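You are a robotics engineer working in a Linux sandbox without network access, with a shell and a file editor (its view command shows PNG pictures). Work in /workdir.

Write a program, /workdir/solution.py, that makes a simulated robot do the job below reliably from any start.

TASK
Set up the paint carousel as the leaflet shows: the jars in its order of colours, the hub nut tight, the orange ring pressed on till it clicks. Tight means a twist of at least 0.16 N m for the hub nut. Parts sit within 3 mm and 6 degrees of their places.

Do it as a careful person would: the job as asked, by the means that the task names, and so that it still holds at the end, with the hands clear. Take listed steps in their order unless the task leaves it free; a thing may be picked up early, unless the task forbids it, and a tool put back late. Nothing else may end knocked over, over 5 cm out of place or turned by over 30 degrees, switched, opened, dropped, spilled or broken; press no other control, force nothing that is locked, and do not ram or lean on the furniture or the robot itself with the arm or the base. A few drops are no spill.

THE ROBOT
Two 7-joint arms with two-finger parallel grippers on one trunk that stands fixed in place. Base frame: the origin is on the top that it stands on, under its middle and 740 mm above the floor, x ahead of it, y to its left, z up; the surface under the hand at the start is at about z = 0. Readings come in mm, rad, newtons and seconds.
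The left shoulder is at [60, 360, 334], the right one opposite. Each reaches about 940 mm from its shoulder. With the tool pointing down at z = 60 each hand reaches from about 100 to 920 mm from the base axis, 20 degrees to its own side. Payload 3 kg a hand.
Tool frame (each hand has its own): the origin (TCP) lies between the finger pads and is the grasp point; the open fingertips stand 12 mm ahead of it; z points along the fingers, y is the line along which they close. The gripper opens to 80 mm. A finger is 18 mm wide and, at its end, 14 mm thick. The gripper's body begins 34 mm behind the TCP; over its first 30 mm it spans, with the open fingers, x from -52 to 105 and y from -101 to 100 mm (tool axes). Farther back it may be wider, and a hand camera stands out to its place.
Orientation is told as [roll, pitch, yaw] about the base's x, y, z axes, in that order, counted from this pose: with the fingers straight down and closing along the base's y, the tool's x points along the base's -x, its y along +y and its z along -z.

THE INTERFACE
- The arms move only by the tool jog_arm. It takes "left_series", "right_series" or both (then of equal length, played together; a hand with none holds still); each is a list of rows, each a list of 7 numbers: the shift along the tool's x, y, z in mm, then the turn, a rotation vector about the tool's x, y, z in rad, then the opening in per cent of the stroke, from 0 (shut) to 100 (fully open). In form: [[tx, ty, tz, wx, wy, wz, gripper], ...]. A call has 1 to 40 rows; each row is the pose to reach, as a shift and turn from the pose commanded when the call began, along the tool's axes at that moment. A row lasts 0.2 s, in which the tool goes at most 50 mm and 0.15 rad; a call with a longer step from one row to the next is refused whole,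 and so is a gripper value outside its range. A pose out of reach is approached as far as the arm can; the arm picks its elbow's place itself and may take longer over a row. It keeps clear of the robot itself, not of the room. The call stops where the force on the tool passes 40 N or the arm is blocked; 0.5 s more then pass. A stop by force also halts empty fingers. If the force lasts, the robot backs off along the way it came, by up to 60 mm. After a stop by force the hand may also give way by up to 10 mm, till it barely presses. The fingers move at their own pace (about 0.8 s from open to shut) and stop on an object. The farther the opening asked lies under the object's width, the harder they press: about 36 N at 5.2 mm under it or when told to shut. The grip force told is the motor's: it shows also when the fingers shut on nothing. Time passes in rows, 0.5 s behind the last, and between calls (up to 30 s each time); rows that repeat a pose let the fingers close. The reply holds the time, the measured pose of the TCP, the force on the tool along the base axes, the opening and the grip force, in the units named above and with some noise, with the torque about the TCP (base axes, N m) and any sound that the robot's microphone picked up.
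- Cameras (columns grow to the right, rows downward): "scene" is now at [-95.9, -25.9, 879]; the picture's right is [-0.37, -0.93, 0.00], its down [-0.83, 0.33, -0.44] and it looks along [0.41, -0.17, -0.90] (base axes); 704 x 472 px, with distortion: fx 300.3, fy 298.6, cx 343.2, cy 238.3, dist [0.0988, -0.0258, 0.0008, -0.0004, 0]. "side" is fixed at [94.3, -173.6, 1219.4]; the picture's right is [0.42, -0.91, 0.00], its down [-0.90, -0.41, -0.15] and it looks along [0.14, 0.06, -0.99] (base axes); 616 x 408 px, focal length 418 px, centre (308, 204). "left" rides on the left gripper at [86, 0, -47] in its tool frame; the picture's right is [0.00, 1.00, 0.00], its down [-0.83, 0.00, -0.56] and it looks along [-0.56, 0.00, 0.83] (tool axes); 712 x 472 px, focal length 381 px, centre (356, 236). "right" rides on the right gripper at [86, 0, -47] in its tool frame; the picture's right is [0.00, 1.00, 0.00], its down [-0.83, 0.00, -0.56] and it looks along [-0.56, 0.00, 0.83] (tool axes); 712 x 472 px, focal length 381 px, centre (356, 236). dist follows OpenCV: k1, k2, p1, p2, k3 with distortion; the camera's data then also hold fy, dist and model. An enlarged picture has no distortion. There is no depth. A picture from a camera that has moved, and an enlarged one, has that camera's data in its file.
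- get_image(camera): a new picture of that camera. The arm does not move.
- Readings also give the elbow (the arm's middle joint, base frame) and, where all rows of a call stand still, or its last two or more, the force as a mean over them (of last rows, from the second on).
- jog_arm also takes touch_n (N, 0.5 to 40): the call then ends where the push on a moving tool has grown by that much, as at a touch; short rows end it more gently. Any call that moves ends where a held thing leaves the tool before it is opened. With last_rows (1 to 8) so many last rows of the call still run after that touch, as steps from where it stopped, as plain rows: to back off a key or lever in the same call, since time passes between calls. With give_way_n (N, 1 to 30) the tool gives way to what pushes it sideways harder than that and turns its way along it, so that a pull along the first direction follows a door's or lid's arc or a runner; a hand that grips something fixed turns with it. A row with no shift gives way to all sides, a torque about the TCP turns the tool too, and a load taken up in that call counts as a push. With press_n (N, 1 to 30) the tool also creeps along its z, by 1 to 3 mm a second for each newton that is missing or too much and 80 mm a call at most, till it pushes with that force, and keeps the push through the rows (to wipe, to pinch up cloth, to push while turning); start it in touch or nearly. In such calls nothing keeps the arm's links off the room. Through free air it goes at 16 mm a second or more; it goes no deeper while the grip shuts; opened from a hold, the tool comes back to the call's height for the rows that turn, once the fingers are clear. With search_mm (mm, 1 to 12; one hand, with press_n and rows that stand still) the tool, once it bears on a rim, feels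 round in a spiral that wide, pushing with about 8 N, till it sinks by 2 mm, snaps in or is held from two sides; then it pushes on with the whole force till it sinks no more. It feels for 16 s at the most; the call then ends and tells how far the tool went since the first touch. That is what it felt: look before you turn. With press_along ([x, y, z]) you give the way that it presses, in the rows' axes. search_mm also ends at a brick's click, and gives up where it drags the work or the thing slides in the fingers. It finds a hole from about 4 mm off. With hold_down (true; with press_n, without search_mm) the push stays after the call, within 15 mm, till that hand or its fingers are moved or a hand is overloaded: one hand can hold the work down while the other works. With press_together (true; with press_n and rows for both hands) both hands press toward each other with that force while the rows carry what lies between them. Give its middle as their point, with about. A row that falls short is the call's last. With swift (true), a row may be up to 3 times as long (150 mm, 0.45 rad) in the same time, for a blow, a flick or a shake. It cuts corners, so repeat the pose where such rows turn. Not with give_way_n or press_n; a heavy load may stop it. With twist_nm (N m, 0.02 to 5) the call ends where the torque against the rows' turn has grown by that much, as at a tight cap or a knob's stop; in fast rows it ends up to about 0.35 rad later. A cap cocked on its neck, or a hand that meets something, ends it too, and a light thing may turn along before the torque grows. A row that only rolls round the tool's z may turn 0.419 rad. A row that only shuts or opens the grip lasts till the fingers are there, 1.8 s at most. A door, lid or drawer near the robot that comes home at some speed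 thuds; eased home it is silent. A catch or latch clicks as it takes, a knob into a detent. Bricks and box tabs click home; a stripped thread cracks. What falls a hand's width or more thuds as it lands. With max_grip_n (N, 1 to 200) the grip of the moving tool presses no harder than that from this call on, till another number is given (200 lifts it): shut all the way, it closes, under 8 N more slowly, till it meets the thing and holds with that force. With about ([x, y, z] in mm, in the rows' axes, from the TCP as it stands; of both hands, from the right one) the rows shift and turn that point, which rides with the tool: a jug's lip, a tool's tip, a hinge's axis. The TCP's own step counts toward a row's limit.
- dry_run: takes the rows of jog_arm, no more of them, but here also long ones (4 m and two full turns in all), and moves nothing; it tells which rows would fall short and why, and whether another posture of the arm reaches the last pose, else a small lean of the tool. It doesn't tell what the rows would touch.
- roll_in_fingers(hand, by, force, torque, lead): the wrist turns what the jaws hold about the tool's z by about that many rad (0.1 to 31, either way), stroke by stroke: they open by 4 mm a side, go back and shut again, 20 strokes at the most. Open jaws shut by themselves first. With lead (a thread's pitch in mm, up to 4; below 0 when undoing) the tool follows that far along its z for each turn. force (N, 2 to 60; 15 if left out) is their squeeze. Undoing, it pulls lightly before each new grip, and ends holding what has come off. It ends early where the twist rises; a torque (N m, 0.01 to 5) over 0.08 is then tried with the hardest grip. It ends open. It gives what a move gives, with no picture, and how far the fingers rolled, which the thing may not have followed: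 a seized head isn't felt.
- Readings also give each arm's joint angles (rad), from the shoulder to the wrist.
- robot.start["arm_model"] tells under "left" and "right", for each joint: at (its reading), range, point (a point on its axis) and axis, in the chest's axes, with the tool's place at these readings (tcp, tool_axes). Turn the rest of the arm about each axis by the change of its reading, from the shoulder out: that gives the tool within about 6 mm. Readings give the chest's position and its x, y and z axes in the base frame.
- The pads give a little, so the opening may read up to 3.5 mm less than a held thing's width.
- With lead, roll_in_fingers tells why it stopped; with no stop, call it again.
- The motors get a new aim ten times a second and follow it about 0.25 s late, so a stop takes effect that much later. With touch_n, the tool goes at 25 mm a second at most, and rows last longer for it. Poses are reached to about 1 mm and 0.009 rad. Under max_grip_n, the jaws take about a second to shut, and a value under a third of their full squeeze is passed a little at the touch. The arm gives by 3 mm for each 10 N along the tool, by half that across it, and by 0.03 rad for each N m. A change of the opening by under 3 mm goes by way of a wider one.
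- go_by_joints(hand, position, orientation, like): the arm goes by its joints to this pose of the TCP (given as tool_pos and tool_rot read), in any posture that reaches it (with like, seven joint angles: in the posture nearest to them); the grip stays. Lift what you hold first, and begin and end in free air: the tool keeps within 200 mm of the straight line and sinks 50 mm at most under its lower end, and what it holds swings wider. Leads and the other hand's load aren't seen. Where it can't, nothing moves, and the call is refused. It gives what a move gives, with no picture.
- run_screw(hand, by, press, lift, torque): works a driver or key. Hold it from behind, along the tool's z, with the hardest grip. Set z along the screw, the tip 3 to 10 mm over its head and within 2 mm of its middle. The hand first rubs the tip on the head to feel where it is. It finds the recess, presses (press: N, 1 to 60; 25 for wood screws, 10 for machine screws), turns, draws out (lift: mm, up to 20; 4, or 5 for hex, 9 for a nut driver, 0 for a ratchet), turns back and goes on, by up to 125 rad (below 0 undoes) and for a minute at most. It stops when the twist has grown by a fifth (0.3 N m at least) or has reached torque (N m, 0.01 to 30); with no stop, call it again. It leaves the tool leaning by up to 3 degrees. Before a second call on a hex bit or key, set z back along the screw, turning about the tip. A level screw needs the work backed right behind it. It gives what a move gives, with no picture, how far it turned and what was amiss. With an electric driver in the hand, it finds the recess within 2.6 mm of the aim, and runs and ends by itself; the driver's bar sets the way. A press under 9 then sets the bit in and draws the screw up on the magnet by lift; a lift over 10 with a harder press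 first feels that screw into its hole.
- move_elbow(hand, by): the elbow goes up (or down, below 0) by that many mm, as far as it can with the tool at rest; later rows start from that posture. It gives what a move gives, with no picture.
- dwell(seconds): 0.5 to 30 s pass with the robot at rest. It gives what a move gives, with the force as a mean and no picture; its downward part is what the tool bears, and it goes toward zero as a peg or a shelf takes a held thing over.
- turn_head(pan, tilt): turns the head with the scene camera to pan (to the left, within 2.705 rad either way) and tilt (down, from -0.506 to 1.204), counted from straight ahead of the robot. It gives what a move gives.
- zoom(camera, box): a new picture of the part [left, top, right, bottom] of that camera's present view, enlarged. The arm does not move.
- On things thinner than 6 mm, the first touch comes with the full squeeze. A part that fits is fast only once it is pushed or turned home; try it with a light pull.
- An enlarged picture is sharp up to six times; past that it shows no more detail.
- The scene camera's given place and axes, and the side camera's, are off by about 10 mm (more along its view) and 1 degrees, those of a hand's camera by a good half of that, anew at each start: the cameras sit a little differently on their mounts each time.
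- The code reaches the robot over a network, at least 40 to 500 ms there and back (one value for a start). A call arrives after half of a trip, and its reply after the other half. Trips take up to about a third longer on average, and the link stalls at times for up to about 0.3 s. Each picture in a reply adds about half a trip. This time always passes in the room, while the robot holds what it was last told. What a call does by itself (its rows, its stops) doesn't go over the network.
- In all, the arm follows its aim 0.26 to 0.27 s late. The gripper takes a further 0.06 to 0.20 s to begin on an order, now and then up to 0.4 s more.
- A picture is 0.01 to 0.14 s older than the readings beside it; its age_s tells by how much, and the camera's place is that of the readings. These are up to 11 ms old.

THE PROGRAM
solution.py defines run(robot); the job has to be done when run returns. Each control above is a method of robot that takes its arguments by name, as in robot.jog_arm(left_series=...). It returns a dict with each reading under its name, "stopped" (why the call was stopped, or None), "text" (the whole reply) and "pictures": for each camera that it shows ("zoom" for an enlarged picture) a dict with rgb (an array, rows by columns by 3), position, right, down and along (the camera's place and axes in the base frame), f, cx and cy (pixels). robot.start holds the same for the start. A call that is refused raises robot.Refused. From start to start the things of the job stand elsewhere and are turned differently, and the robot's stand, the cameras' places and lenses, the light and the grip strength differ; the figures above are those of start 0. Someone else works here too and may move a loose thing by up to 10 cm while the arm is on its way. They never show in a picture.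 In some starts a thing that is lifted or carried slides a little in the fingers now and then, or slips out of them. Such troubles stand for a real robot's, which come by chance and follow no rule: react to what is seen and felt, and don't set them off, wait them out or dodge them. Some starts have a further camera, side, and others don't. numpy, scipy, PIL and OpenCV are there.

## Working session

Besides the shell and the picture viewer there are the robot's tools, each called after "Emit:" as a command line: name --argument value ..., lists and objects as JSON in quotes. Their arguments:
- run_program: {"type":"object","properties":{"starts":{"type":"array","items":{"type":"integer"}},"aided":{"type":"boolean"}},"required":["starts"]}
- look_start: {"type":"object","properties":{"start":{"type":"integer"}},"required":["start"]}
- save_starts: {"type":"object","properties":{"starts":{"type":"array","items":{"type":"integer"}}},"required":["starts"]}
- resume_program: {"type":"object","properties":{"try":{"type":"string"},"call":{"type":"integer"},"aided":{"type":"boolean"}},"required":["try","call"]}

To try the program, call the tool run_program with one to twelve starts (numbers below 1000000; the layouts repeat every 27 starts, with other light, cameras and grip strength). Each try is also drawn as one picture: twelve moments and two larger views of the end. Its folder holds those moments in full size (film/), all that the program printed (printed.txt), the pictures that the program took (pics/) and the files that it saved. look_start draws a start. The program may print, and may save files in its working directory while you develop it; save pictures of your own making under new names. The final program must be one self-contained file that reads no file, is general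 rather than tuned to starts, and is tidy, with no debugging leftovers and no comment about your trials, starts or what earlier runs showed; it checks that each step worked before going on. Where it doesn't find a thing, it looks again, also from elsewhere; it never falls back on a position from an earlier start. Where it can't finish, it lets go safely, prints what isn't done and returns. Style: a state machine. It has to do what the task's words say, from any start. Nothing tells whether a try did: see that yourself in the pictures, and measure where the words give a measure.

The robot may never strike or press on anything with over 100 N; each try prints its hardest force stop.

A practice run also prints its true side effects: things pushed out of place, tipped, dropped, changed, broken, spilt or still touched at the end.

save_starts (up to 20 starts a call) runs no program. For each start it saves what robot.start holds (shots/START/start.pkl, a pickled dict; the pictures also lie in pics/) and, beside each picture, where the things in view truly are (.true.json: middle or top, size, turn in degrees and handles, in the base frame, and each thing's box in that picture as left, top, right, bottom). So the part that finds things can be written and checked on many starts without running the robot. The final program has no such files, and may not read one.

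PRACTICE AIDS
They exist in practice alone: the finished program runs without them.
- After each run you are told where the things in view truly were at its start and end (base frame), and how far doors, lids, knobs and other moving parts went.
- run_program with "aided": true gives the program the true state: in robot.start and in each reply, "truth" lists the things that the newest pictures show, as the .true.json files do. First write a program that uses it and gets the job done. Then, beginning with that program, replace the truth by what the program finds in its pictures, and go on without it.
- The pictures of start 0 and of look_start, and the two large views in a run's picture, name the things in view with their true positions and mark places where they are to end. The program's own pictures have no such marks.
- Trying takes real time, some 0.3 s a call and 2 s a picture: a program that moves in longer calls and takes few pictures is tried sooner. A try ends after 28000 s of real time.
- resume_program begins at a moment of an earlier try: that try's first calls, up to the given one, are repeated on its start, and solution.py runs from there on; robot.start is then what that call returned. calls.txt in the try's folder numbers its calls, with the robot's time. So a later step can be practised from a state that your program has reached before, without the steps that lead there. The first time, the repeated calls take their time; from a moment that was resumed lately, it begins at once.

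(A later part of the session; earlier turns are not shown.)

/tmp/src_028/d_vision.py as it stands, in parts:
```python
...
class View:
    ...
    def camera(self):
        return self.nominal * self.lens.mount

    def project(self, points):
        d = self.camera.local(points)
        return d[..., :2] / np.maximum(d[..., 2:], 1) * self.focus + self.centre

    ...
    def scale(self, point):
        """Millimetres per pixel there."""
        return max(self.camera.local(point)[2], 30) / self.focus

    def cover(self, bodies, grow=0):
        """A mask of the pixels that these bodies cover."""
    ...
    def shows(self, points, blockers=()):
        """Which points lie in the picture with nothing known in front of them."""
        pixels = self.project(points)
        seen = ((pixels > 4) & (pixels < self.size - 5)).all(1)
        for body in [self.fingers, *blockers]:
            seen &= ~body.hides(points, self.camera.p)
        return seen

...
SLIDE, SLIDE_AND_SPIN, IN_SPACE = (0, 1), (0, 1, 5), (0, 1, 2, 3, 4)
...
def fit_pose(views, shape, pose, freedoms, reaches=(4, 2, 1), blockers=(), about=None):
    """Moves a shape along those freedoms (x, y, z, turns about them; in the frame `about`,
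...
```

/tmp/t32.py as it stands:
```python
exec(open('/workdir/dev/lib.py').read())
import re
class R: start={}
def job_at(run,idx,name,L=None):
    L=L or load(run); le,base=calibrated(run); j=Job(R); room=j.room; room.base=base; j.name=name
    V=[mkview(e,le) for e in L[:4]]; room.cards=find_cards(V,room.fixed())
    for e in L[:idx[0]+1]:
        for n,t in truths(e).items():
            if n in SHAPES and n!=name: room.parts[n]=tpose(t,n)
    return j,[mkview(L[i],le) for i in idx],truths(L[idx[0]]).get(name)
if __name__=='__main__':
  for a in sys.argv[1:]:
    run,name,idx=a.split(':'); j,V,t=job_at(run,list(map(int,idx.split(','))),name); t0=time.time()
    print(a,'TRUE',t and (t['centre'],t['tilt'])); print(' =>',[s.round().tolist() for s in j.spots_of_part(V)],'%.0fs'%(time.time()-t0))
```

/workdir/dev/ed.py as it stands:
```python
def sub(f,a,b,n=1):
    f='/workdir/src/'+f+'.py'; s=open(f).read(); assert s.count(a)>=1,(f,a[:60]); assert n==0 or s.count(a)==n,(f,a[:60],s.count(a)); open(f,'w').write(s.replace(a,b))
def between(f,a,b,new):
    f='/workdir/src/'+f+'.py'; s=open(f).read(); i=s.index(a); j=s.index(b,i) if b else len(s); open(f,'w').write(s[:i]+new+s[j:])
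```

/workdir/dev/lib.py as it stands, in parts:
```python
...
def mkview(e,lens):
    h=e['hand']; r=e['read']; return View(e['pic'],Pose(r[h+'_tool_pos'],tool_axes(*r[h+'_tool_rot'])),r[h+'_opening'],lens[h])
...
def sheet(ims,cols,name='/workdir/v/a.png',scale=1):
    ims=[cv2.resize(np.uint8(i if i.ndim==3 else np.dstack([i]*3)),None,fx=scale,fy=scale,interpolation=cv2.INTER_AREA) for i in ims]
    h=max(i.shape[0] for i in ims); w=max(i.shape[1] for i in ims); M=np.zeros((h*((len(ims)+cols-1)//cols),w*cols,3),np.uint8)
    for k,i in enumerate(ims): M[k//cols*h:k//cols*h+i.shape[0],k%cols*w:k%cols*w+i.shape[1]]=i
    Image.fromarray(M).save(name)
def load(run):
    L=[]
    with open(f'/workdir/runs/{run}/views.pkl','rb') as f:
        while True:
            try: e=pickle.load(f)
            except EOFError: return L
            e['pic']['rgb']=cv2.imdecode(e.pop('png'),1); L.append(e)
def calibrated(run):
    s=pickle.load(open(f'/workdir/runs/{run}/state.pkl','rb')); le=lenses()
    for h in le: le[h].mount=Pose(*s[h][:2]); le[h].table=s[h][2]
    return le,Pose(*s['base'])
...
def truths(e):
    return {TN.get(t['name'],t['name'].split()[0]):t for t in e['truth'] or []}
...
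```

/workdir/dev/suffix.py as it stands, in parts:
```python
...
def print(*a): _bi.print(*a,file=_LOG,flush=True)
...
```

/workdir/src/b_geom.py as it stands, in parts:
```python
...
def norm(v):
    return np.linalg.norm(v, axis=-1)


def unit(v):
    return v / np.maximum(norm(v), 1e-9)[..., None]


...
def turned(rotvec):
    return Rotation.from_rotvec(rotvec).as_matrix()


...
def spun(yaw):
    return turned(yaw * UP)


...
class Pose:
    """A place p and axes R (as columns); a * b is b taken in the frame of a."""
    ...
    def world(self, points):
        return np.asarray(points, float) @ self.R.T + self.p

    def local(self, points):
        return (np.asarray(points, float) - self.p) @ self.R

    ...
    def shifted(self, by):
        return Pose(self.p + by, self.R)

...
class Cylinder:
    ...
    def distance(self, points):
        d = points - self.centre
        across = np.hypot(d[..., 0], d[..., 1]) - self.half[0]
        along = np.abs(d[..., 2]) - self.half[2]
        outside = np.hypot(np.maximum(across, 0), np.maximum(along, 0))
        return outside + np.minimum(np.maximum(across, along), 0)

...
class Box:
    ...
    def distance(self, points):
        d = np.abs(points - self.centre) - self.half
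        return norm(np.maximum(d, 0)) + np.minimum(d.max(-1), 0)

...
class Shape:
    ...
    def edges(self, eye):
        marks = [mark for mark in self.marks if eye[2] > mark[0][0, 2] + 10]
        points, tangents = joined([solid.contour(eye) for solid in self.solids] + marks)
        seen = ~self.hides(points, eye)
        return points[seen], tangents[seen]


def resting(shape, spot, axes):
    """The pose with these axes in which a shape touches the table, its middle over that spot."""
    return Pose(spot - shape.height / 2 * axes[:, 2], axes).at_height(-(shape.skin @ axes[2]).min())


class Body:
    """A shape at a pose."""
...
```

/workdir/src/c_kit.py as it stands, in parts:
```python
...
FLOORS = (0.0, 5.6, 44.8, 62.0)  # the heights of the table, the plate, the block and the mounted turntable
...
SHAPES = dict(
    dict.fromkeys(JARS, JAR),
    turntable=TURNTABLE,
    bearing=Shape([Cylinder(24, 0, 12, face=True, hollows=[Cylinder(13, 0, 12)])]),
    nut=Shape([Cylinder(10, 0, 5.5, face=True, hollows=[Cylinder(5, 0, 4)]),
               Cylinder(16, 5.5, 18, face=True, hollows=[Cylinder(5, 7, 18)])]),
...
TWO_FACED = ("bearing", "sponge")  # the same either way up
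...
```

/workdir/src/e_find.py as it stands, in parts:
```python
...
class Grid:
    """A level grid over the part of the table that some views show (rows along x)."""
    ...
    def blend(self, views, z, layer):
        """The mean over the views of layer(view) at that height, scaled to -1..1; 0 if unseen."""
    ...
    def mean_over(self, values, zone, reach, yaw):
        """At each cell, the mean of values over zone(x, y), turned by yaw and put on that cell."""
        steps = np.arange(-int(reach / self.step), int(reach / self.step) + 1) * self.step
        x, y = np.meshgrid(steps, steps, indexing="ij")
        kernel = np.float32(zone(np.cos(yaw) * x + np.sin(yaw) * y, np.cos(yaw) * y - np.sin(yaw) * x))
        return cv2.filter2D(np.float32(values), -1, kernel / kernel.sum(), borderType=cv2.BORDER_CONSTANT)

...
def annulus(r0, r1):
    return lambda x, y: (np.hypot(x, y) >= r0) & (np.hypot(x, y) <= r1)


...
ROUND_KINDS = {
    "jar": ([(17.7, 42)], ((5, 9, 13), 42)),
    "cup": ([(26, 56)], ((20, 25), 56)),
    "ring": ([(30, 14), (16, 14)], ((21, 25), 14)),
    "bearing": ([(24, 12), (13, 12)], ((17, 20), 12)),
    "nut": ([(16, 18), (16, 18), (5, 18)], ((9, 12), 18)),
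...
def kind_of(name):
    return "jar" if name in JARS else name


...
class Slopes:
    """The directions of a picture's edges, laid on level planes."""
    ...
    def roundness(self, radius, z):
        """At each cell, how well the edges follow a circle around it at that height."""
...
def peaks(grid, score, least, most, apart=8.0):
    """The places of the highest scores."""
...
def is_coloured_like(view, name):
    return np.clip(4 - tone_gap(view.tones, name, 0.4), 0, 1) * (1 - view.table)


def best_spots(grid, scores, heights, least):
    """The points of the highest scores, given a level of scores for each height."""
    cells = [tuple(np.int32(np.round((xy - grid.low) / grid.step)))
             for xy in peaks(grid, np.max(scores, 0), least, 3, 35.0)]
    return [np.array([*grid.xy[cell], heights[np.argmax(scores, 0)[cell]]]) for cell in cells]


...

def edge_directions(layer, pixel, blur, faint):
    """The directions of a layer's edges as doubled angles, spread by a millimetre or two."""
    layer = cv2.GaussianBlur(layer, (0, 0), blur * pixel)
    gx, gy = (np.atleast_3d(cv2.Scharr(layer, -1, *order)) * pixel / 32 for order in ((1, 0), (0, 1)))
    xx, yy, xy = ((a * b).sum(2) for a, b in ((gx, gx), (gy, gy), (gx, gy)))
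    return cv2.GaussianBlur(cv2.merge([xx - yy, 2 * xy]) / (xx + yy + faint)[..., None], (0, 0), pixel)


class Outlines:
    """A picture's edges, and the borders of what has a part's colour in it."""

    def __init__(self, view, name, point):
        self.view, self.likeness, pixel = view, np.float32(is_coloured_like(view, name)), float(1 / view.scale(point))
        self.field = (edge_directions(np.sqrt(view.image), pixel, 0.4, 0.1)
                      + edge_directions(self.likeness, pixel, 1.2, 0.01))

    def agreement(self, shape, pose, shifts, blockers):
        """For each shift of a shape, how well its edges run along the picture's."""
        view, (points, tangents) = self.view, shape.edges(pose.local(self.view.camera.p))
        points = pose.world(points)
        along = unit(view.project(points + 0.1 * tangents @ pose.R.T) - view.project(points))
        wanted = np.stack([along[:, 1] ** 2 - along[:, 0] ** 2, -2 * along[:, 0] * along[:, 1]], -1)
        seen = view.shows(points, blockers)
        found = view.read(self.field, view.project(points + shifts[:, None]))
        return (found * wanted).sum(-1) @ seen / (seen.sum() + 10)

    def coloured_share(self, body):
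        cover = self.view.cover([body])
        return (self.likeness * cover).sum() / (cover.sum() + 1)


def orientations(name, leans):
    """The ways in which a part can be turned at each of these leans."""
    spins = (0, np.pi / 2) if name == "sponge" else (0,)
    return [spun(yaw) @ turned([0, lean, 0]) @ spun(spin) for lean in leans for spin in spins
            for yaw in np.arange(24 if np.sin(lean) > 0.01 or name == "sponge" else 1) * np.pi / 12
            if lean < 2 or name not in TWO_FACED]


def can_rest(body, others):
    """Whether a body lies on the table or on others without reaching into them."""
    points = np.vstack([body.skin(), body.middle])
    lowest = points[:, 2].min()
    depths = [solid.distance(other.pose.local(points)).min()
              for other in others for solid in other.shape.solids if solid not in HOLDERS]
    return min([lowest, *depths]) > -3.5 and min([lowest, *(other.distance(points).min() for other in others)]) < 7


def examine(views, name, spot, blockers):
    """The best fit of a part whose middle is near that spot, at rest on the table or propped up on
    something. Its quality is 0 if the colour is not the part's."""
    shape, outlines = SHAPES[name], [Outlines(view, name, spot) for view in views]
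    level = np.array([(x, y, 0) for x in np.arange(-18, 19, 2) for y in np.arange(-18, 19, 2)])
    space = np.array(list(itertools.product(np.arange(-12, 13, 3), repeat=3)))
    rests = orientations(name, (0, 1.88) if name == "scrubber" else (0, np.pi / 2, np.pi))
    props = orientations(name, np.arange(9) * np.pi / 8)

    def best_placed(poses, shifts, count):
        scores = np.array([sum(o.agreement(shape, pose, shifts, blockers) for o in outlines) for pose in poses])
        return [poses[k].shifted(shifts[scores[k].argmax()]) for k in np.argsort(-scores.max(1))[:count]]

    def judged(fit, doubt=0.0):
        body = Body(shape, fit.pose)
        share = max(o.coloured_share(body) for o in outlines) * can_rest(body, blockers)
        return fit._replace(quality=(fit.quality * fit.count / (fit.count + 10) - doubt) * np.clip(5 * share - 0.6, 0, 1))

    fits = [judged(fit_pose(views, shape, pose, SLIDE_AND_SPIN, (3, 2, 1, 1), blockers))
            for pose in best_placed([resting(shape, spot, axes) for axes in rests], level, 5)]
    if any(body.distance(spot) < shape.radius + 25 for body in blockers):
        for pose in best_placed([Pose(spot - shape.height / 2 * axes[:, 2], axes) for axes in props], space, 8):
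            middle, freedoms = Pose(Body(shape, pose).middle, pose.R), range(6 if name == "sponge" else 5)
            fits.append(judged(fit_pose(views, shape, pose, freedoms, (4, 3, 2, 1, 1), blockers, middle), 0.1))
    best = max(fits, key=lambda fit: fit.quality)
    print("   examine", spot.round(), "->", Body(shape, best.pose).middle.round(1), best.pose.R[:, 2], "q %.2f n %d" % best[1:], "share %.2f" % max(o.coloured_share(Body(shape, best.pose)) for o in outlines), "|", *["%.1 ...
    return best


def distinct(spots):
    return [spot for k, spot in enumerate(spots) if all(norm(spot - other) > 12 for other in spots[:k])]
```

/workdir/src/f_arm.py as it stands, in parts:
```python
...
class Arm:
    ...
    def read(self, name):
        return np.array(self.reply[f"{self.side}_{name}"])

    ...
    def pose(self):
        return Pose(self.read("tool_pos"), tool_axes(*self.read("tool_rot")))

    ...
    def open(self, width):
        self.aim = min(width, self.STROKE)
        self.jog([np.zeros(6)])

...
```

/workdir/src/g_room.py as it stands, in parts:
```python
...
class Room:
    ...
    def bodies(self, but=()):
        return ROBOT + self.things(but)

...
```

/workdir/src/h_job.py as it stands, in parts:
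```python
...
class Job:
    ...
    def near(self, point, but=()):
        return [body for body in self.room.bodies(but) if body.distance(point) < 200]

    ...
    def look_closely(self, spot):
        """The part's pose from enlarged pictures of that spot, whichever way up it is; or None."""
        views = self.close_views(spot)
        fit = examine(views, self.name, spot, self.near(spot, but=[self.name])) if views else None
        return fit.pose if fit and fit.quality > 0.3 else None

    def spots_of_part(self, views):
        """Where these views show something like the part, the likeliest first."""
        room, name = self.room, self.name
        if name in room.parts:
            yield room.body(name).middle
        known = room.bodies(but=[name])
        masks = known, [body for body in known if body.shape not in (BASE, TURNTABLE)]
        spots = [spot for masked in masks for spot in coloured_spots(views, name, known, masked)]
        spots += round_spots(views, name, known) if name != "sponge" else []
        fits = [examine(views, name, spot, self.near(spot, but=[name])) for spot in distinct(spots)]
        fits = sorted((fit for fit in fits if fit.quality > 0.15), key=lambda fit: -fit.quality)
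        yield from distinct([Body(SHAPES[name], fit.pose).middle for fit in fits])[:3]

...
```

View /workdir/v/a.png

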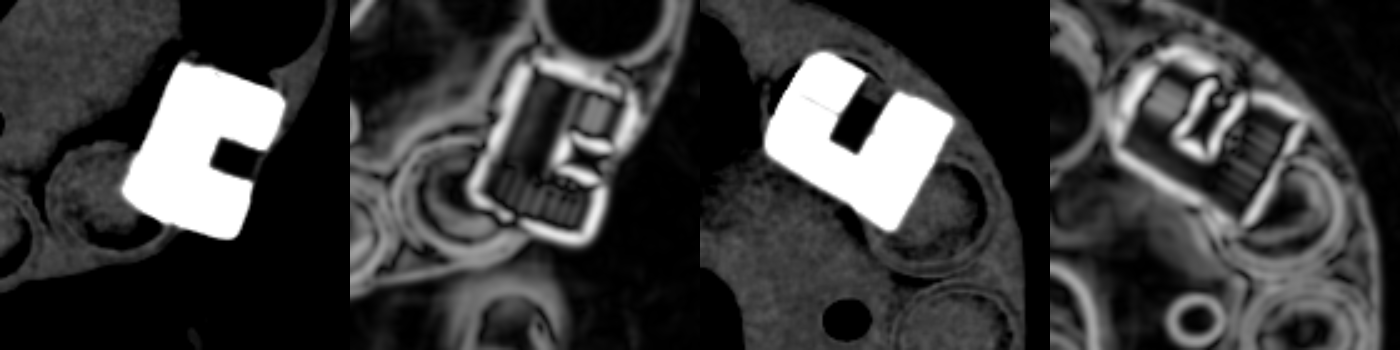

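```bash
cd /workdir && python3 - <<'E'
exec(open('dev/ed.py').read())
between('e_find','def edge_directions','def orientations','''class Outlines:
    """The directions of a picture's edges, spread by a millimetre or two, and where it has a part's colour."""

    def __init__(self, view, name, point):
        self.view, self.pixel = view, float(1 / view.scale(point))
        self.likeness = cv2.GaussianBlur(np.float32(is_coloured_like(view, name)) ** 2, (0, 0), self.pixel)
        image = cv2.GaussianBlur(np.sqrt(view.image), (0, 0), 0.4 * self.pixel)
        gx, gy = (cv2.Scharr(image, -1, *order) * self.pixel / 32 for order in ((1, 0), (0, 1)))
        xx, yy, xy = (cv2.transform(a * b, np.ones((1, 3))) for a, b in ((gx, gx), (gy, gy), (gx, gy)))
        self.field = cv2.GaussianBlur(cv2.merge([xx - yy, 2 * xy]) / (xx + yy + 0.1)[..., None], (0, 0), self.pixel)

    def agreement(self, body, shifts, blockers):
        """For each shift of a body, how well its edges run along the picture's."""
        view, (points, tangents) = self.view, body.shape.edges(body.pose.local(self.view.camera.p))
        points = body.pose.world(points)
        along = unit(view.project(points + 0.1 * tangents @ body.pose.R.T) - view.project(points))
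        wanted = np.stack([along[:, 1] ** 2 - along[:, 0] ** 2, -2 * along[:, 0] * along[:, 1]], -1)
        seen = view.shows(points, blockers)
        found = view.read(self.field, view.project(points + shifts[:, None]))
        return (found * wanted).sum(-1) @ seen / (seen.sum() + 10)

    def colouring(self, body, shifts):
        """For each shift of a body, the share of the part's colour inside its outline and just round it."""
        view, step = self.view, int(2 * self.pixel) + 1
        moves = view.project(body.middle + shifts) - view.project(body.middle)
        inside = view.cover([body])[::step, ::step]
        zones = [np.argwhere(zone)[:, ::-1] * step for zone in (inside, cv2.dilate(inside, np.ones((5, 5))) - inside)]
        return np.array([view.read(self.likeness, zone + moves[:, None]).mean(1) if len(zone) else 0 * moves[:, 0]
                         for zone in zones])


''')
between('e_find','    def best_placed(poses, shifts, count)','    fits = [judged(','''    def scores_of(body, shifts):
        return sum(o.agreement(body, shifts, blockers) + [1.5, -1.5] @ o.colouring(body, shifts) for o in outlines)

    def best_placed(poses, shifts, count):
        scores = np.array([scores_of(Body(shape, pose), shifts) for pose in poses])
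        return [poses[k].shifted(shifts[scores[k].argmax()]) for k in np.argsort(-scores.max(1))[:count]]

    def judged(fit, doubt=0.0):
        body = Body(shape, fit.pose)
        inside, around = np.hstack([o.colouring(body, np.zeros((1, 3))) for o in outlines])
        quality = fit.quality * fit.count / (fit.count + 20) + 0.3 * (inside - around).mean() - doubt
        return fit._replace(quality=quality * (inside.max() > 0.12 and can_rest(body, blockers)))

''')
sub('e_find','''"share %.2f" % max(o.coloured_share(Body(shape, best.pose)) for o in outlines)''','''np.hstack([o.colouring(Body(shape, best.pose), np.zeros((1, 3))) for o in outlines]).mean(1)''')
sub('e_find','itertools.product(np.arange(-12, 13, 3), repeat=3)','itertools.product(np.arange(-12, 13, 3), np.arange(-12, 13, 3), np.arange(-16, 17, 4))')
E
cat > /tmp/t21.py <<'E'
exec(open('/workdir/dev/lib.py').read())
for run,name,i,spot in [('029_start28','white',16,(441,420,18)),('029_start28','white',27,(407,358,21)),('029_start28','white',38,(520,21,17)),('029_start28','white',60,(520,21,17)),('029_start29','scrubber',16,(450,490,13)),('029_start29','cup',38,(561,551,26)),('029_start29','cup',49,(339,540,28)),('029_start31','black',14,(428,336,21))]:
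    L=load(run); le,base=calibrated(run); t=truths(L[i]).get(name); print(name,i,t and (t['centre'],t['tilt']))
    examine([mkview(L[i+2*k],le) for k in range(3)],name,np.array(spot,float)+[3,-2,0],[])
E
(python3 /tmp/t21.py 2>&1 | cut -c1-170 > /tmp/o1 &) ; python3 /tmp/t32.py 031_start54:bearing:12,13 031_start58:bearing:12,13 031_start56:green:97,98 2>&1 | cut -c1-170 | grep -v "q 0.00"; cat /tmp/o1
```

```text
031_start54:bearing:12,13 TRUE ([191.0, -228.0, 24.0], 90)
   examine [  25. -140.   12.] -> [  12.1 -127.4   24. ] [-0.59 -0.81  0.  ] q 0.37 n 18 [0.45 0.16] | 1.6:0.37 1.6:0.37 1.6:0.37 1.6:0.35
   examine [523. -47.  12.] -> [541.  -56.5  24. ] [-0.5   0.87  0.  ] q 0.06 n 0 [0.48 0.28] | 1.6:0.06 1.6:0.06 1.6:0.05 1.6:0.05
   examine [ 193. -230.   24.] -> [ 191.1 -228.4   24. ] [-0.73  0.69  0.  ] q 0.75 n 208 [0.28 0.01] | 1.6:0.75 1.6:0.74 1.6:0.64 1.6:0.61
   examine [ 262. -104.   12.] -> [ 251.9 -111.5   24. ] [-1.   -0.05  0.  ] q 0.37 n 193 [0.87 0.51] | 1.6:0.37 1.6:0.36 1.6:0.36 1.6:0.28
   examine [ 376. -107.   12.] -> [ 361.9 -105.3   24. ] [0.49 0.87 0.  ] q 0.29 n 113 [0.88 0.59] | 1.6:0.29 1.6:0.29 0.0:0.00 1.6:0.00
   examine [ 352. -332.   24.] -> [ 356.7 -327.6   24. ] [ 0.68 -0.73  0.  ] q 0.42 n 85 [0.44 0.3 ] | 1.6:0.42 1.6:0.42 1.6:0.39 1.6:0.35
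   examine [ 284. -323.   12.] -> [ 265.4 -337.7   24. ] [ 0.01 -1.    0.  ] q 0.39 n 127 [0.87 0.56] | 1.6:0.39 0.4:0.35 0.4:0.35 0.1:0.35
 => [[191.0, -228.0, 24.0], [357.0, -328.0, 24.0], [265.0, -338.0, 24.0]] 158s
031_start58:bearing:12,13 TRUE ([300.0, -14.0, 11.0], 0)
   examine [288. -15.  12.] -> [300.1 -14.4  10.3] [-0.02  0.03  1.  ] q 0.68 n 190 [0.89 0.56] | 0.0:0.68 0.0:0.67 0.0:0.66 0.0:0.64
   examine [156. 207.  24.] -> [133.6 226.7  24. ] [0.46 0.89 0.  ] q 0.40 n 18 [0.4  0.12] | 1.6:0.40 1.6:0.27 1.6:0.22 1.6:0.22
   examine [ 492. -132.   24.] -> [ 510.3 -158.5   24. ] [-0.56  0.83  0.  ] q 0.37 n 14 [0.49 0.33] | 1.6:0.37 1.6:0.20 1.6:0.15 1.6:0.05
   examine [312. 144.  12.] -> [301.6 135.5  24. ] [-1.    0.01  0.  ] q 0.51 n 200 [0.72 0.45] | 1.6:0.51 1.6:0.49 1.6:0.36 1.6:0.36
   examine [426. 144.  12.] -> [428.5 136.   24. ] [-0.99 -0.16  0.  ] q 0.37 n 121 [0.78 0.48] | 1.6:0.37 1.6:0.35 1.6:0.32 1.6:0.31
   examine [426. -93.  12.] -> [ 415.7 -101.2   24. ] [-0.01  1.    0.  ] q 0.38 n 170 [0.76 0.5 ] | 1.6:0.38 1.6:0.37 1.6:0.37 1.6:0.35
   examine [300. -15.  12.] -> [300.2 -14.2  10.8] [-0.02  0.03  1.  ] q 0.68 n 186 [0.89 0.57] | 0.0:0.68 0.0:0.66 0.1:0.65 0.0:0.63
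   examine [336. -74.  12.] -> [337.3 -80.5  19.1] [0.26 0.3  0.92] q 0.37 n 121 [0.95 0.83] | 0.4:0.37 0.1:0.35 1.6:0.33 0.4:0.32
   examine [410. -83.   6.] -> [ 415.7 -101.    24. ] [-0.01  1.    0.  ] q 0.39 n 170 [0.78 0.51] | 1.6:0.39 1.6:0.38 1.6:0.34 0.0:0.33
 => [[300.0, -14.0, 11.0], [302.0, 136.0, 24.0], [134.0, 227.0, 24.0]] 151s
031_start56:green:97,98 TRUE ([296.0, 39.0, 86.0], 66)
   examine [304.  44.  96.] -> [296.6  40.3  83.6] [0.37 0.84 0.39] q 0.63 n 263 [0.85 0.1 ] | 1.2:0.63 2.7:0.45 0.8:0.44 2.7:0.42
   examine [379. -64.  48.] -> [385.  -63.6  21. ] [ 0.  0. -1.] q 0.06 n 0 [0.22 0.03] | 3.1:0.06 0.0:0.06 1.6:0.00 1.6:0.00
   examine [435. -56.  66.] -> [418.8 -73.8  21. ] [ 0.  0. -1.] q 0.02 n 0 [0.13 0.08] | 3.1:0.02 1.6:0.00 1.6:0.00 1.6:0.00
   examine [404. -85.  66.] -> [388.2 -66.6  21. ] [0. 0. 1.] q 0.05 n 0 [0.22 0.04] | 0.0:0.05 3.1:0.05 1.6:0.00 1.6:0.00
 => [[297.0, 40.0, 84.0]] 172s
white 16 ([441.0, 420.0, 18.0], 88)
   examine [444. 418.  18.] -> [440.9 419.6  17.5] [0.45 0.89 0.  ] q 0.71 n 394 [0.86 0.06] | 1.6:0.71 1.6:0.71 1.6:0.70 1.6:0.55
white 27 ([407.0, 358.0, 21.0], 180)
   examine [410. 356.  21.] -> [406.4 358.3  21. ] [ 0. -0. -1.] q 0.88 n 401 [0.77 0.03] | 3.1:0.88 0.0:0.53 1.6:0.40 1.6:0.34
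white 38 ([520.0, 21.0, 17.0], 88)
   examine [523.  19.  17.] -> [520.2  20.7  17.5] [ 0.03 -1.    0.  ] q 0.85 n 371 [0.86 0.04] | 1.6:0.85 1.6:0.82 1.6:0.63 1.6:0.55
white 60 ([520.0, 21.0, 17.0], 88)
   examine [523.  19.  17.] -> [519.6  20.8  17.5] [ 0.02 -1.    0.  ] q 0.84 n 384 [0.85 0.06] | 1.6:0.84 1.6:0.83 1.6:0.77 1.6:0.59
scrubber 16 ([450.0, 490.0, 13.0], 108)
   examine [453. 488.  13.] -> [450.3 490.4  14.6] [ 0.44  0.85 -0.3 ] q 0.76 n 275 [0.91 0.11] | 1.9:0.76 1.9:0.54 1.9:0.42 0.0:0.35
cup 38 ([561.0, 551.0, 26.0], 89)
   examine [564. 549.  26.] -> [561.5 551.4  26.3] [0.01 1.   0.  ] q 0.87 n 327 [0.93 0.06] | 1.6:0.87 1.6:0.74 1.6:0.67 1.6:0.64
cup 49 ([339.0, 540.0, 28.0], 0)
   examine [342. 538.  28.] -> [339.8 540.1  28. ] [0. 0. 1.] q 0.96 n 371 [0.77 0.04] | 0.0:0.96 3.1:0.62 1.6:0.38 1.6:0.33
black 14 ([429.0, 336.0, 21.0], 0)
   examine [431. 334.  21.] -> [428.8 335.5  21. ] [0. 0. 1.] q 0.80 n 385 [0.55 0.01] | 0.0:0.80 3.1:0.42 1.6:0.25 1.6:0.23
```

```bash
cd /workdir && python3 - <<'E'
exec(open('dev/ed.py').read())
between('e_find','    def agreement(self, body','def orientations','''    def read(self, layer, pixels, body, shifts):
        """A layer at some pixels of a body, for each shift of that body."""
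        moves = self.view.project(body.middle + shifts) - self.view.project(body.middle)
        return self.view.read(layer, np.float32(pixels) + np.float32(moves[:, None]))

    def agreement(self, body, shifts, blockers):
        """For each shift of a body, how well its edges run along the picture's."""
        view, (points, tangents) = self.view, body.shape.edges(body.pose.local(self.view.camera.p))
        points = body.pose.world(points)
        pixels, seen = view.project(points), view.shows(points, blockers)
        along = unit(view.project(points + 0.1 * tangents @ body.pose.R.T) - pixels)
        wanted = np.stack([along[:, 1] ** 2 - along[:, 0] ** 2, -2 * along[:, 0] * along[:, 1]], -1) * seen[:, None]
        found = self.read(self.field, pixels, body, shifts).reshape(len(shifts), -1)
        return found @ np.float32(wanted).ravel() / (seen.sum() + 10)

    def colouring(self, body, shifts):
        """For each shift of a body, the share of the part's colour inside its outline and just round it."""
        step = int(3 * self.pixel) + 1
        inside = self.view.cover([body])[::step, ::step]
        zones = [np.argwhere(zone)[:, ::-1] * step for zone in (inside, cv2.dilate(inside, None) - inside)]
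        return np.array([self.read(self.likeness, zone, body, shifts).mean(1) if len(zone) else 0 * shifts[:, 0]
                         for zone in zones])


''')
sub('e_find','quality = fit.quality * fit.count / (fit.count + 20) + 0.3 * (inside - around).mean() - doubt','quality = (fit.quality + 0.3 * (inside - around).mean()) * fit.count / (fit.count + 25) - doubt')
sub('e_find','''    fits = [judged(fit_pose(views, shape, pose, SLIDE_AND_SPIN, (3, 2, 1, 1), blockers))
            for pose in best_placed([resting(shape, spot, axes) for axes in rests], level, 5)]
    if any(body.distance(spot) < shape.radius + 25 for body in blockers):
        for pose in best_placed([Pose(spot - shape.height / 2 * axes[:, 2], axes) for axes in props], space, 8):''','''    fits = [judged(fit_pose(views, shape, pose, SLIDE_AND_SPIN, (3, 2, 1, 1), blockers))
            for pose in best_placed([resting(shape, spot, axes) for axes in rests], level, tries)]
    if any(body.distance(spot) < shape.radius + 25 for body in blockers):
        for pose in best_placed([Pose(spot - shape.height / 2 * axes[:, 2], axes) for axes in props], space, 2 * tries):''')
sub('e_find','def examine(views, name, spot, blockers):','def examine(views, name, spot, blockers, tries):')
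E
sed -i 's/+\[3,-2,0\],\[\])/+[3,-2,0],[],5)/' /tmp/t21.py
python3 - <<'E'
exec(open('/workdir/dev/ed.py').read())
sub('h_job','fit = examine(views, self.name, spot, self.near(spot, but=[self.name])) if views else None\n        return fit.pose if fit and fit.quality > 0.3 else None','fit = examine(views, self.name, spot, self.near(spot, but=[self.name]), 6) if views else None\n        return fit.pose if fit and fit.quality > 0.45 else None')
sub('h_job','fits = [examine(views, name, spot, self.near(spot, but=[name])) for spot in distinct(spots)]\n        fits = sorted((fit for fit in fits if fit.quality > 0.15)','fits = [examine(views, name, spot, self.near(spot, but=[name]), 2) for spot in distinct(spots)]\n        fits = sorted((fit for fit in fits if fit.quality > 0.2)')
E
python3 -m cProfile -s cumtime /tmp/t32.py 031_start58:bearing:12,13 2>&1 | cut -c1-150 | head -48; python3 /tmp/t32.py 031_start56:green:97,98 | cut -c1-150 | grep -v "q 0.0"
```

```text
031_start58:bearing:12,13 TRUE ([300.0, -14.0, 11.0], 0)
   examine [288. -15.  12.] -> [300.1 -14.4  10.3] [-0.02  0.03  1.  ] q 0.65 n 190 [0.89 0.59] | 0.0:0.65 0.0:0.60 0.1:0.59 0.0:0.56
   examine [156. 207.  24.] -> [133.6 226.7  24. ] [0.46 0.89 0.  ] q 0.31 n 18 [0.41 0.13] | 1.6:0.31 1.6:0.21
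   examine [ 492. -132.   24.] -> [ 504.1 -149.9   24. ] [-0.26  0.97  0.  ] q 0.00 n 0 [0.45 0.29] | 1.6:0.00 1.6:0.00
   examine [312. 144.  12.] -> [301.6 135.5  24. ] [-1.    0.01  0.  ] q 0.49 n 200 [0.75 0.48] | 1.6:0.49 1.6:0.47 1.6:0.00 1.6:0.00
   examine [426. 144.  12.] -> [428.5 136.   24. ] [-0.99 -0.16  0.  ] q 0.34 n 121 [0.78 0.5 ] | 1.6:0.34 1.6:0.32 1.5:0.00 1.5:0.00
   examine [426. -93.  12.] -> [430.1 -81.5  24. ] [1.   0.02 0.  ] q 0.39 n 164 [0.8 0.6] | 1.6:0.39 0.0:0.25 1.8:0.00 1.5:0.00
   examine [300. -15.  12.] -> [300.1 -14.2  10.8] [-0.01  0.    1.  ] q 0.62 n 202 [0.89 0.59] | 0.0:0.62 0.1:0.59 0.0:0.58 0.0:0.56
   examine [336. -74.  12.] -> [337.3 -80.4  19.5] [0.27 0.29 0.92] q 0.33 n 125 [0.95 0.8 ] | 0.4:0.33 1.6:0.28 0.0:0.00 0.4:-0.00
   examine [410. -83.   6.] -> [416.5 -88.7  24. ] [-0.15  0.99  0.  ] q 0.30 n 169 [0.89 0.66] | 1.6:0.30 0.0:0.28 0.9:0.00 0.9:0.00
 => [[300.0, -14.0, 10.0], [302.0, 136.0, 24.0], [430.0, -81.0, 24.0]] 91s
         4913762 function calls (4895088 primitive calls) in 104.956 seconds

   Ordered by: cumulative time

   ncalls  tottime  percall  cumtime  percall filename:lineno(function)
    527/1    0.027    0.000  104.982  104.982 {built-in method builtins.exec}
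        1    0.005    0.005  104.982  104.982 t32.py:1(<module>)
        4    0.004    0.001   90.902   22.725 h_job.py:155(spots_of_part)
        9    0.031    0.003   71.946    7.994 e_find.py:409(examine)
1598/1582    0.157    0.000   59.010    0.037 {built-in method builtins.sum}
       16    0.032    0.002   57.688    3.605 e_find.py:421(best_placed)
     1072    0.021    0.000   57.636    0.054 e_find.py:418(scores_of)
     3216    0.321    0.000   57.503    0.018 e_find.py:419(<genexpr>)
     2144    1.315    0.001   31.646    0.015 e_find.py:373(agreement)
     2254    0.983    0.000   26.046    0.012 e_find.py:383(colouring)
     6608    7.316    0.001   25.789    0.004 e_find.py:368(read)
     8048    0.598    0.000   16.607    0.002 d_vision.py:91(read)
       26    0.045    0.002   16.094    0.619 e_find.py:329(can_hold_up)
     8048   15.755    0.002   15.755    0.002 {remap}
      907    0.026    0.000   15.095    0.017 b_geom.py:241(distance)
       72    0.072    0.001   14.463    0.201 d_vision.py:162(fit_pose)
      907    0.072    0.000   12.977    0.014 b_geom.py:217(distance)
        2    0.041    0.021   12.701    6.350 e_find.py:335(coloured_spots)
     2734    0.258    0.000   11.421    0.004 b_geom.py:223(edges)
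     2734    0.392    0.000   10.682    0.004 d_vision.py:97(shows)
    16682    0.471    0.000   10.353    0.001 b_geom.py:220(hides)
        1    0.001    0.001   10.300   10.300 t32.py:4(job_at)
      237    0.017    0.000    9.513    0.040 _util.py:684(inner)
      237    0.071    0.000    9.494    0.040 least_squares.py:266(least_squares)
    13948    0.100    0.000    9.274    0.001 b_geom.py:244(hides)
       72    0.016    0.000    8.973    0.125 __init__.py:1(<module>)
     2526    1.886    0.001    8.966    0.004 b_geom.py:139(contour)
        1    0.003    0.003    8.789    8.789 e_find.py:97(find_cards)
      237    0.014    0.000    8.066    0.034 trf.py:113(trf)
      237    0.336    0.001    8.042    0.034 trf.py:415(trf_no_bounds)
   256373    7.711    0.000    7.711    0.000 {method 'reduce' of 'numpy.ufunc' objects}
     1425    6.903    0.005    6.903    0.005 b_geom.py:110(distance)
031_start56:green:97,98 TRUE ([296.0, 39.0, 86.0], 66)
   examine [304.  44.  96.] -> [295.3  35.9  87. ] [-0.22 -0.34 -0.91] q 0.43 n 263 [0.73 0.13] | 2.7:0.43 2.7:0.39 2.7:0.39 0.9:0.39
   examine [379. -64.  48.] -> [379.4 -79.6  58.4] [-0.25 -0.81  0.52] q 0.24 n 157 [0.16 0.05] | 1.0:0.24 3.1:0.00 0.0:0.00 2.4:-0.00
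 => [[295.0, 36.0, 87.0], [379.0, -80.0, 58.0]] 92s
```

```bash
cd /workdir && ps aux --sort=-%cpu | head -4 | cut -c1-150; python3 - <<'E'
exec(open('dev/ed.py').read())
between('e_find','def best_spots','class Outlines','''def best_spots(grid, scores, reach, known):
    """The three best points of {height: scores} that are within `reach` of a support, but not inside one."""
    found, best = [], []
    for z, score in scores.items():
        for xy in peaks(grid, score, 0.3, 8, 35.0):
            gap = min(body.distance(np.append(xy, z)) for body in known)
            if gap > -8 and min(gap, z) < reach:
                found.append((score[tuple(np.int32(np.round((xy - grid.low) / grid.step)))], np.append(xy, z)))
    for _, spot in sorted(found, key=lambda option: -option[0]):
        best += [spot] if all(norm((spot - other)[:2]) > 35 for other in best) else []
    return best[:3]


def coloured_spots(views, name, known, masked):
    """Middles of patches in a part's colour that are none of the `masked` bodies."""
    grid, radius, scores = Grid(views, 3.0), SHAPES[name].radius, {}
    likeness = {view: is_coloured_like(view, name) * (1 - view.cover(masked, 2)) for view in views}
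    for z in range(12, 135, 12):
        like = grid.blend(views, z, likeness.get)
        scores[z] = (grid.mean_over(like, annulus(0, 0.7 * radius), 30, 0)
                     - grid.mean_over(like, annulus(40, 52), 55, 0) - z / 800)
    return best_spots(grid, scores, radius + 16, known)


def round_spots(views, name, known):
    """Middles of what is round like the part standing on one of the floors."""
    grid, half = Grid(views, 1.8), SHAPES[name].height / 2
    slopes, circles = [Slopes(view, grid) for view in views], ROUND_KINDS[kind_of(name)][0]
    scores = {floor + half: sum(s.roundness(r, floor + z) for s in slopes for r, z in circles) / len(circles)
              for floor in FLOORS}
    return best_spots(grid, scores, half + 3, known)


''')
between('e_find','def orientations','def can_rest','''def orientations(name, leans, count):
    """The ways in which a part can be turned at each of these leans, `count` of them to a full turn."""
    spins = (0, np.pi / 2) if name == "sponge" else (0,)
    return [spun(yaw) @ turned([0, lean, 0]) @ spun(spin) for lean in leans for spin in spins
            for yaw in np.arange(count if np.sin(lean) > 0.01 or name == "sponge" else 1) * 2 * np.pi / count
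            if lean < 2 or name not in TWO_FACED]


def lattice(*axes):
    return np.array(list(itertools.product(*axes)), float)


''')
between('e_find','def examine','    def scores_of','''def examine(views, name, spot, blockers, care):
    """The best fit of a part whose middle is near that spot, at rest on the table or propped up on
    something; with a `care` of 1 roughly, with 2 closely. Its quality is 0 if it cannot be the part."""
    shape, outlines = SHAPES[name], [Outlines(view, name, spot) for view in views]
    level = lattice(range(-18, 19, 2), range(-18, 19, 2), [0])
    space = lattice(*[range(-12, 13, 5 - care)] * 3)
    rests = orientations(name, (0, 1.88) if name == "scrubber" else (0, np.pi / 2, np.pi), 12 * care)
    props = orientations(name, np.linspace(0, np.pi, 4 * care + 1), 12 * care)

''')
sub('e_find','level, tries)]','level, 3 * care)]')
sub('e_find','space, 2 * tries)','space, 3 * care ** 2)')
sub('h_job','but=[self.name]), 6)','but=[self.name]), 2)')
sub('h_job','but=[name]), 2) for spot','but=[name]), 1) for spot')
E
sed -i 's/,\[\],5)/,[],2)/' /tmp/t21.py;  python3 /tmp/t32.py 031_start54:bearing:12,13 031_start58:bearing:12,13 031_start56:green:97,98 | cut -c1-150 | grep -v "q 0.[012]"
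```

```text
USER       PID %CPU %MEM    VSZ   RSS TTY      STAT START   TIME COMMAND
agent     6680 25.0  0.1   7112  4204 ?        R    04:44   0:00 ps aux --sort=-%cpu
root      6659  0.6  0.0      0     0 ?        I    04:41   0:01 [kdamond.0]
031_start54:bearing:12,13 TRUE ([191.0, -228.0, 24.0], 90)
   examine [487. -53.  48.] -> [492.9 -75.6  24. ] [ 0.42 -0.91  0.  ] q -0.00 n 0 [0.5  0.57] | 1.6:-0.00 1.6:0.00 1.6:0.00 1.6:-0.00
   examine [ 262. -104.   12.] -> [ 251.9 -111.5   24. ] [-1.   -0.05  0.  ] q 0.34 n 193 [0.87 0.52] | 1.6:0.34 1.6:0.33 0.0:0.00 0.8:0.00
   examine [ 352. -332.   24.] -> [ 359.5 -327.3   24. ] [-0.9   0.43  0.  ] q 0.33 n 86 [0.44 0.27] | 1.6:0.33 1.6:0.32 1.6:0.31 0.8:0.00
   examine [ 284. -323.   12.] -> [ 280.1 -325.3   17.6] [ 0.02 -0.07  1.  ] q 0.32 n 159 [0.94 0.82] | 0.1:0.32 1.6:0.31 1.6:0.29 0.0:0.00
 => [[252.0, -112.0, 24.0], [359.0, -327.0, 24.0], [280.0, -325.0, 18.0]] 20s
031_start58:bearing:12,13 TRUE ([300.0, -14.0, 11.0], 0)
   examine [288. -15.  12.] -> [300.1 -14.5  10.2] [-0.03  0.03  1.  ] q 0.64 n 186 [0.89 0.6 ] | 0.0:0.64 0.0:0.56 0.1:0.55 0.1:0.55
   examine [156. 207.  24.] -> [133.6 226.7  24. ] [0.46 0.89 0.  ] q 0.31 n 18 [0.41 0.13] | 1.6:0.31 1.6:0.21 1.6:0.13
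   examine [ 492. -132.   24.] -> [ 510.1 -158.3   24. ] [ 0.55 -0.84  0.  ] q 0.33 n 14 [0.49 0.33] | 1.6:0.33 1.6:0.17 1.6:0.15
   examine [312. 144.  12.] -> [301.6 135.5  24. ] [-1.    0.01  0.  ] q 0.49 n 200 [0.75 0.48] | 1.6:0.49 1.6:0.47 1.6:0.32 1.8:0.00
   examine [426. 144.  12.] -> [407.3 149.7  24. ] [-0.  1.  0.] q 0.39 n 99 [0.81 0.6 ] | 1.6:0.39 1.6:0.35 0.0:0.00 0.9:0.00
   examine [426. -93.  12.] -> [430.1 -81.5  24. ] [1.   0.02 0.  ] q 0.39 n 164 [0.8 0.6] | 1.6:0.39 1.6:0.38 0.0:0.25 1.6:0.00
   examine [300. -15.  12.] -> [300.2 -14.2  10.8] [-0.02  0.03  1.  ] q 0.65 n 186 [0.9 0.6] | 0.0:0.65 0.0:0.59 0.0:0.56 0.2:0.48
   examine [410. -83.   6.] -> [424.8 -83.8  24. ] [-0.88  0.48  0.  ] q 0.34 n 167 [0.84 0.65] | 1.6:0.34 1.6:0.30 0.0:0.28 0.9:0.00
 => [[300.0, -14.0, 11.0], [302.0, 136.0, 24.0], [430.0, -81.0, 24.0]] 18s
031_start56:green:97,98 TRUE ([296.0, 39.0, 86.0], 66)
   examine [304.  44.  96.] -> [296.7  40.4  83.4] [0.32 0.66 0.68] q 0.42 n 262 [0.79 0.11] | 0.8:0.42 3.0:0.42 2.3:0.41 1.6:0.00
   examine [319.  77.  12.] -> [313.4  66.4  21. ] [0. 0. 1.] q 0.31 n 22 [0.64 0.39] | 0.0:0.31 1.6:0.16 3.1:0.14 1.1:0.00
 => [[297.0, 40.0, 83.0], [313.0, 66.0, 21.0]] 23s
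```

```bash
cd /workdir && cat > /tmp/t35.py <<'E'
__name__='x'; exec(open('/tmp/t32.py').read())
j,V,t=job_at('031_start54',[12,13],'bearing'); known=j.room.bodies(['bearing']); ims=[]
print(coloured_spots(V,'bearing',known,known))
for v in V: ims+=[255*is_coloured_like(v,'bearing')*(1-v.cover(known,2)),255*(1-v.table)*(1-v.cover(known,2))*v.clear]
sheet(ims,4,scale=.55)
E
python3 /tmp/t35.py
```

```text
[array([  25.  , -139.54,   12.  ]), array([523.  , -46.54,  12.  ]), array([487.  , -52.54,  48.  ])]
```

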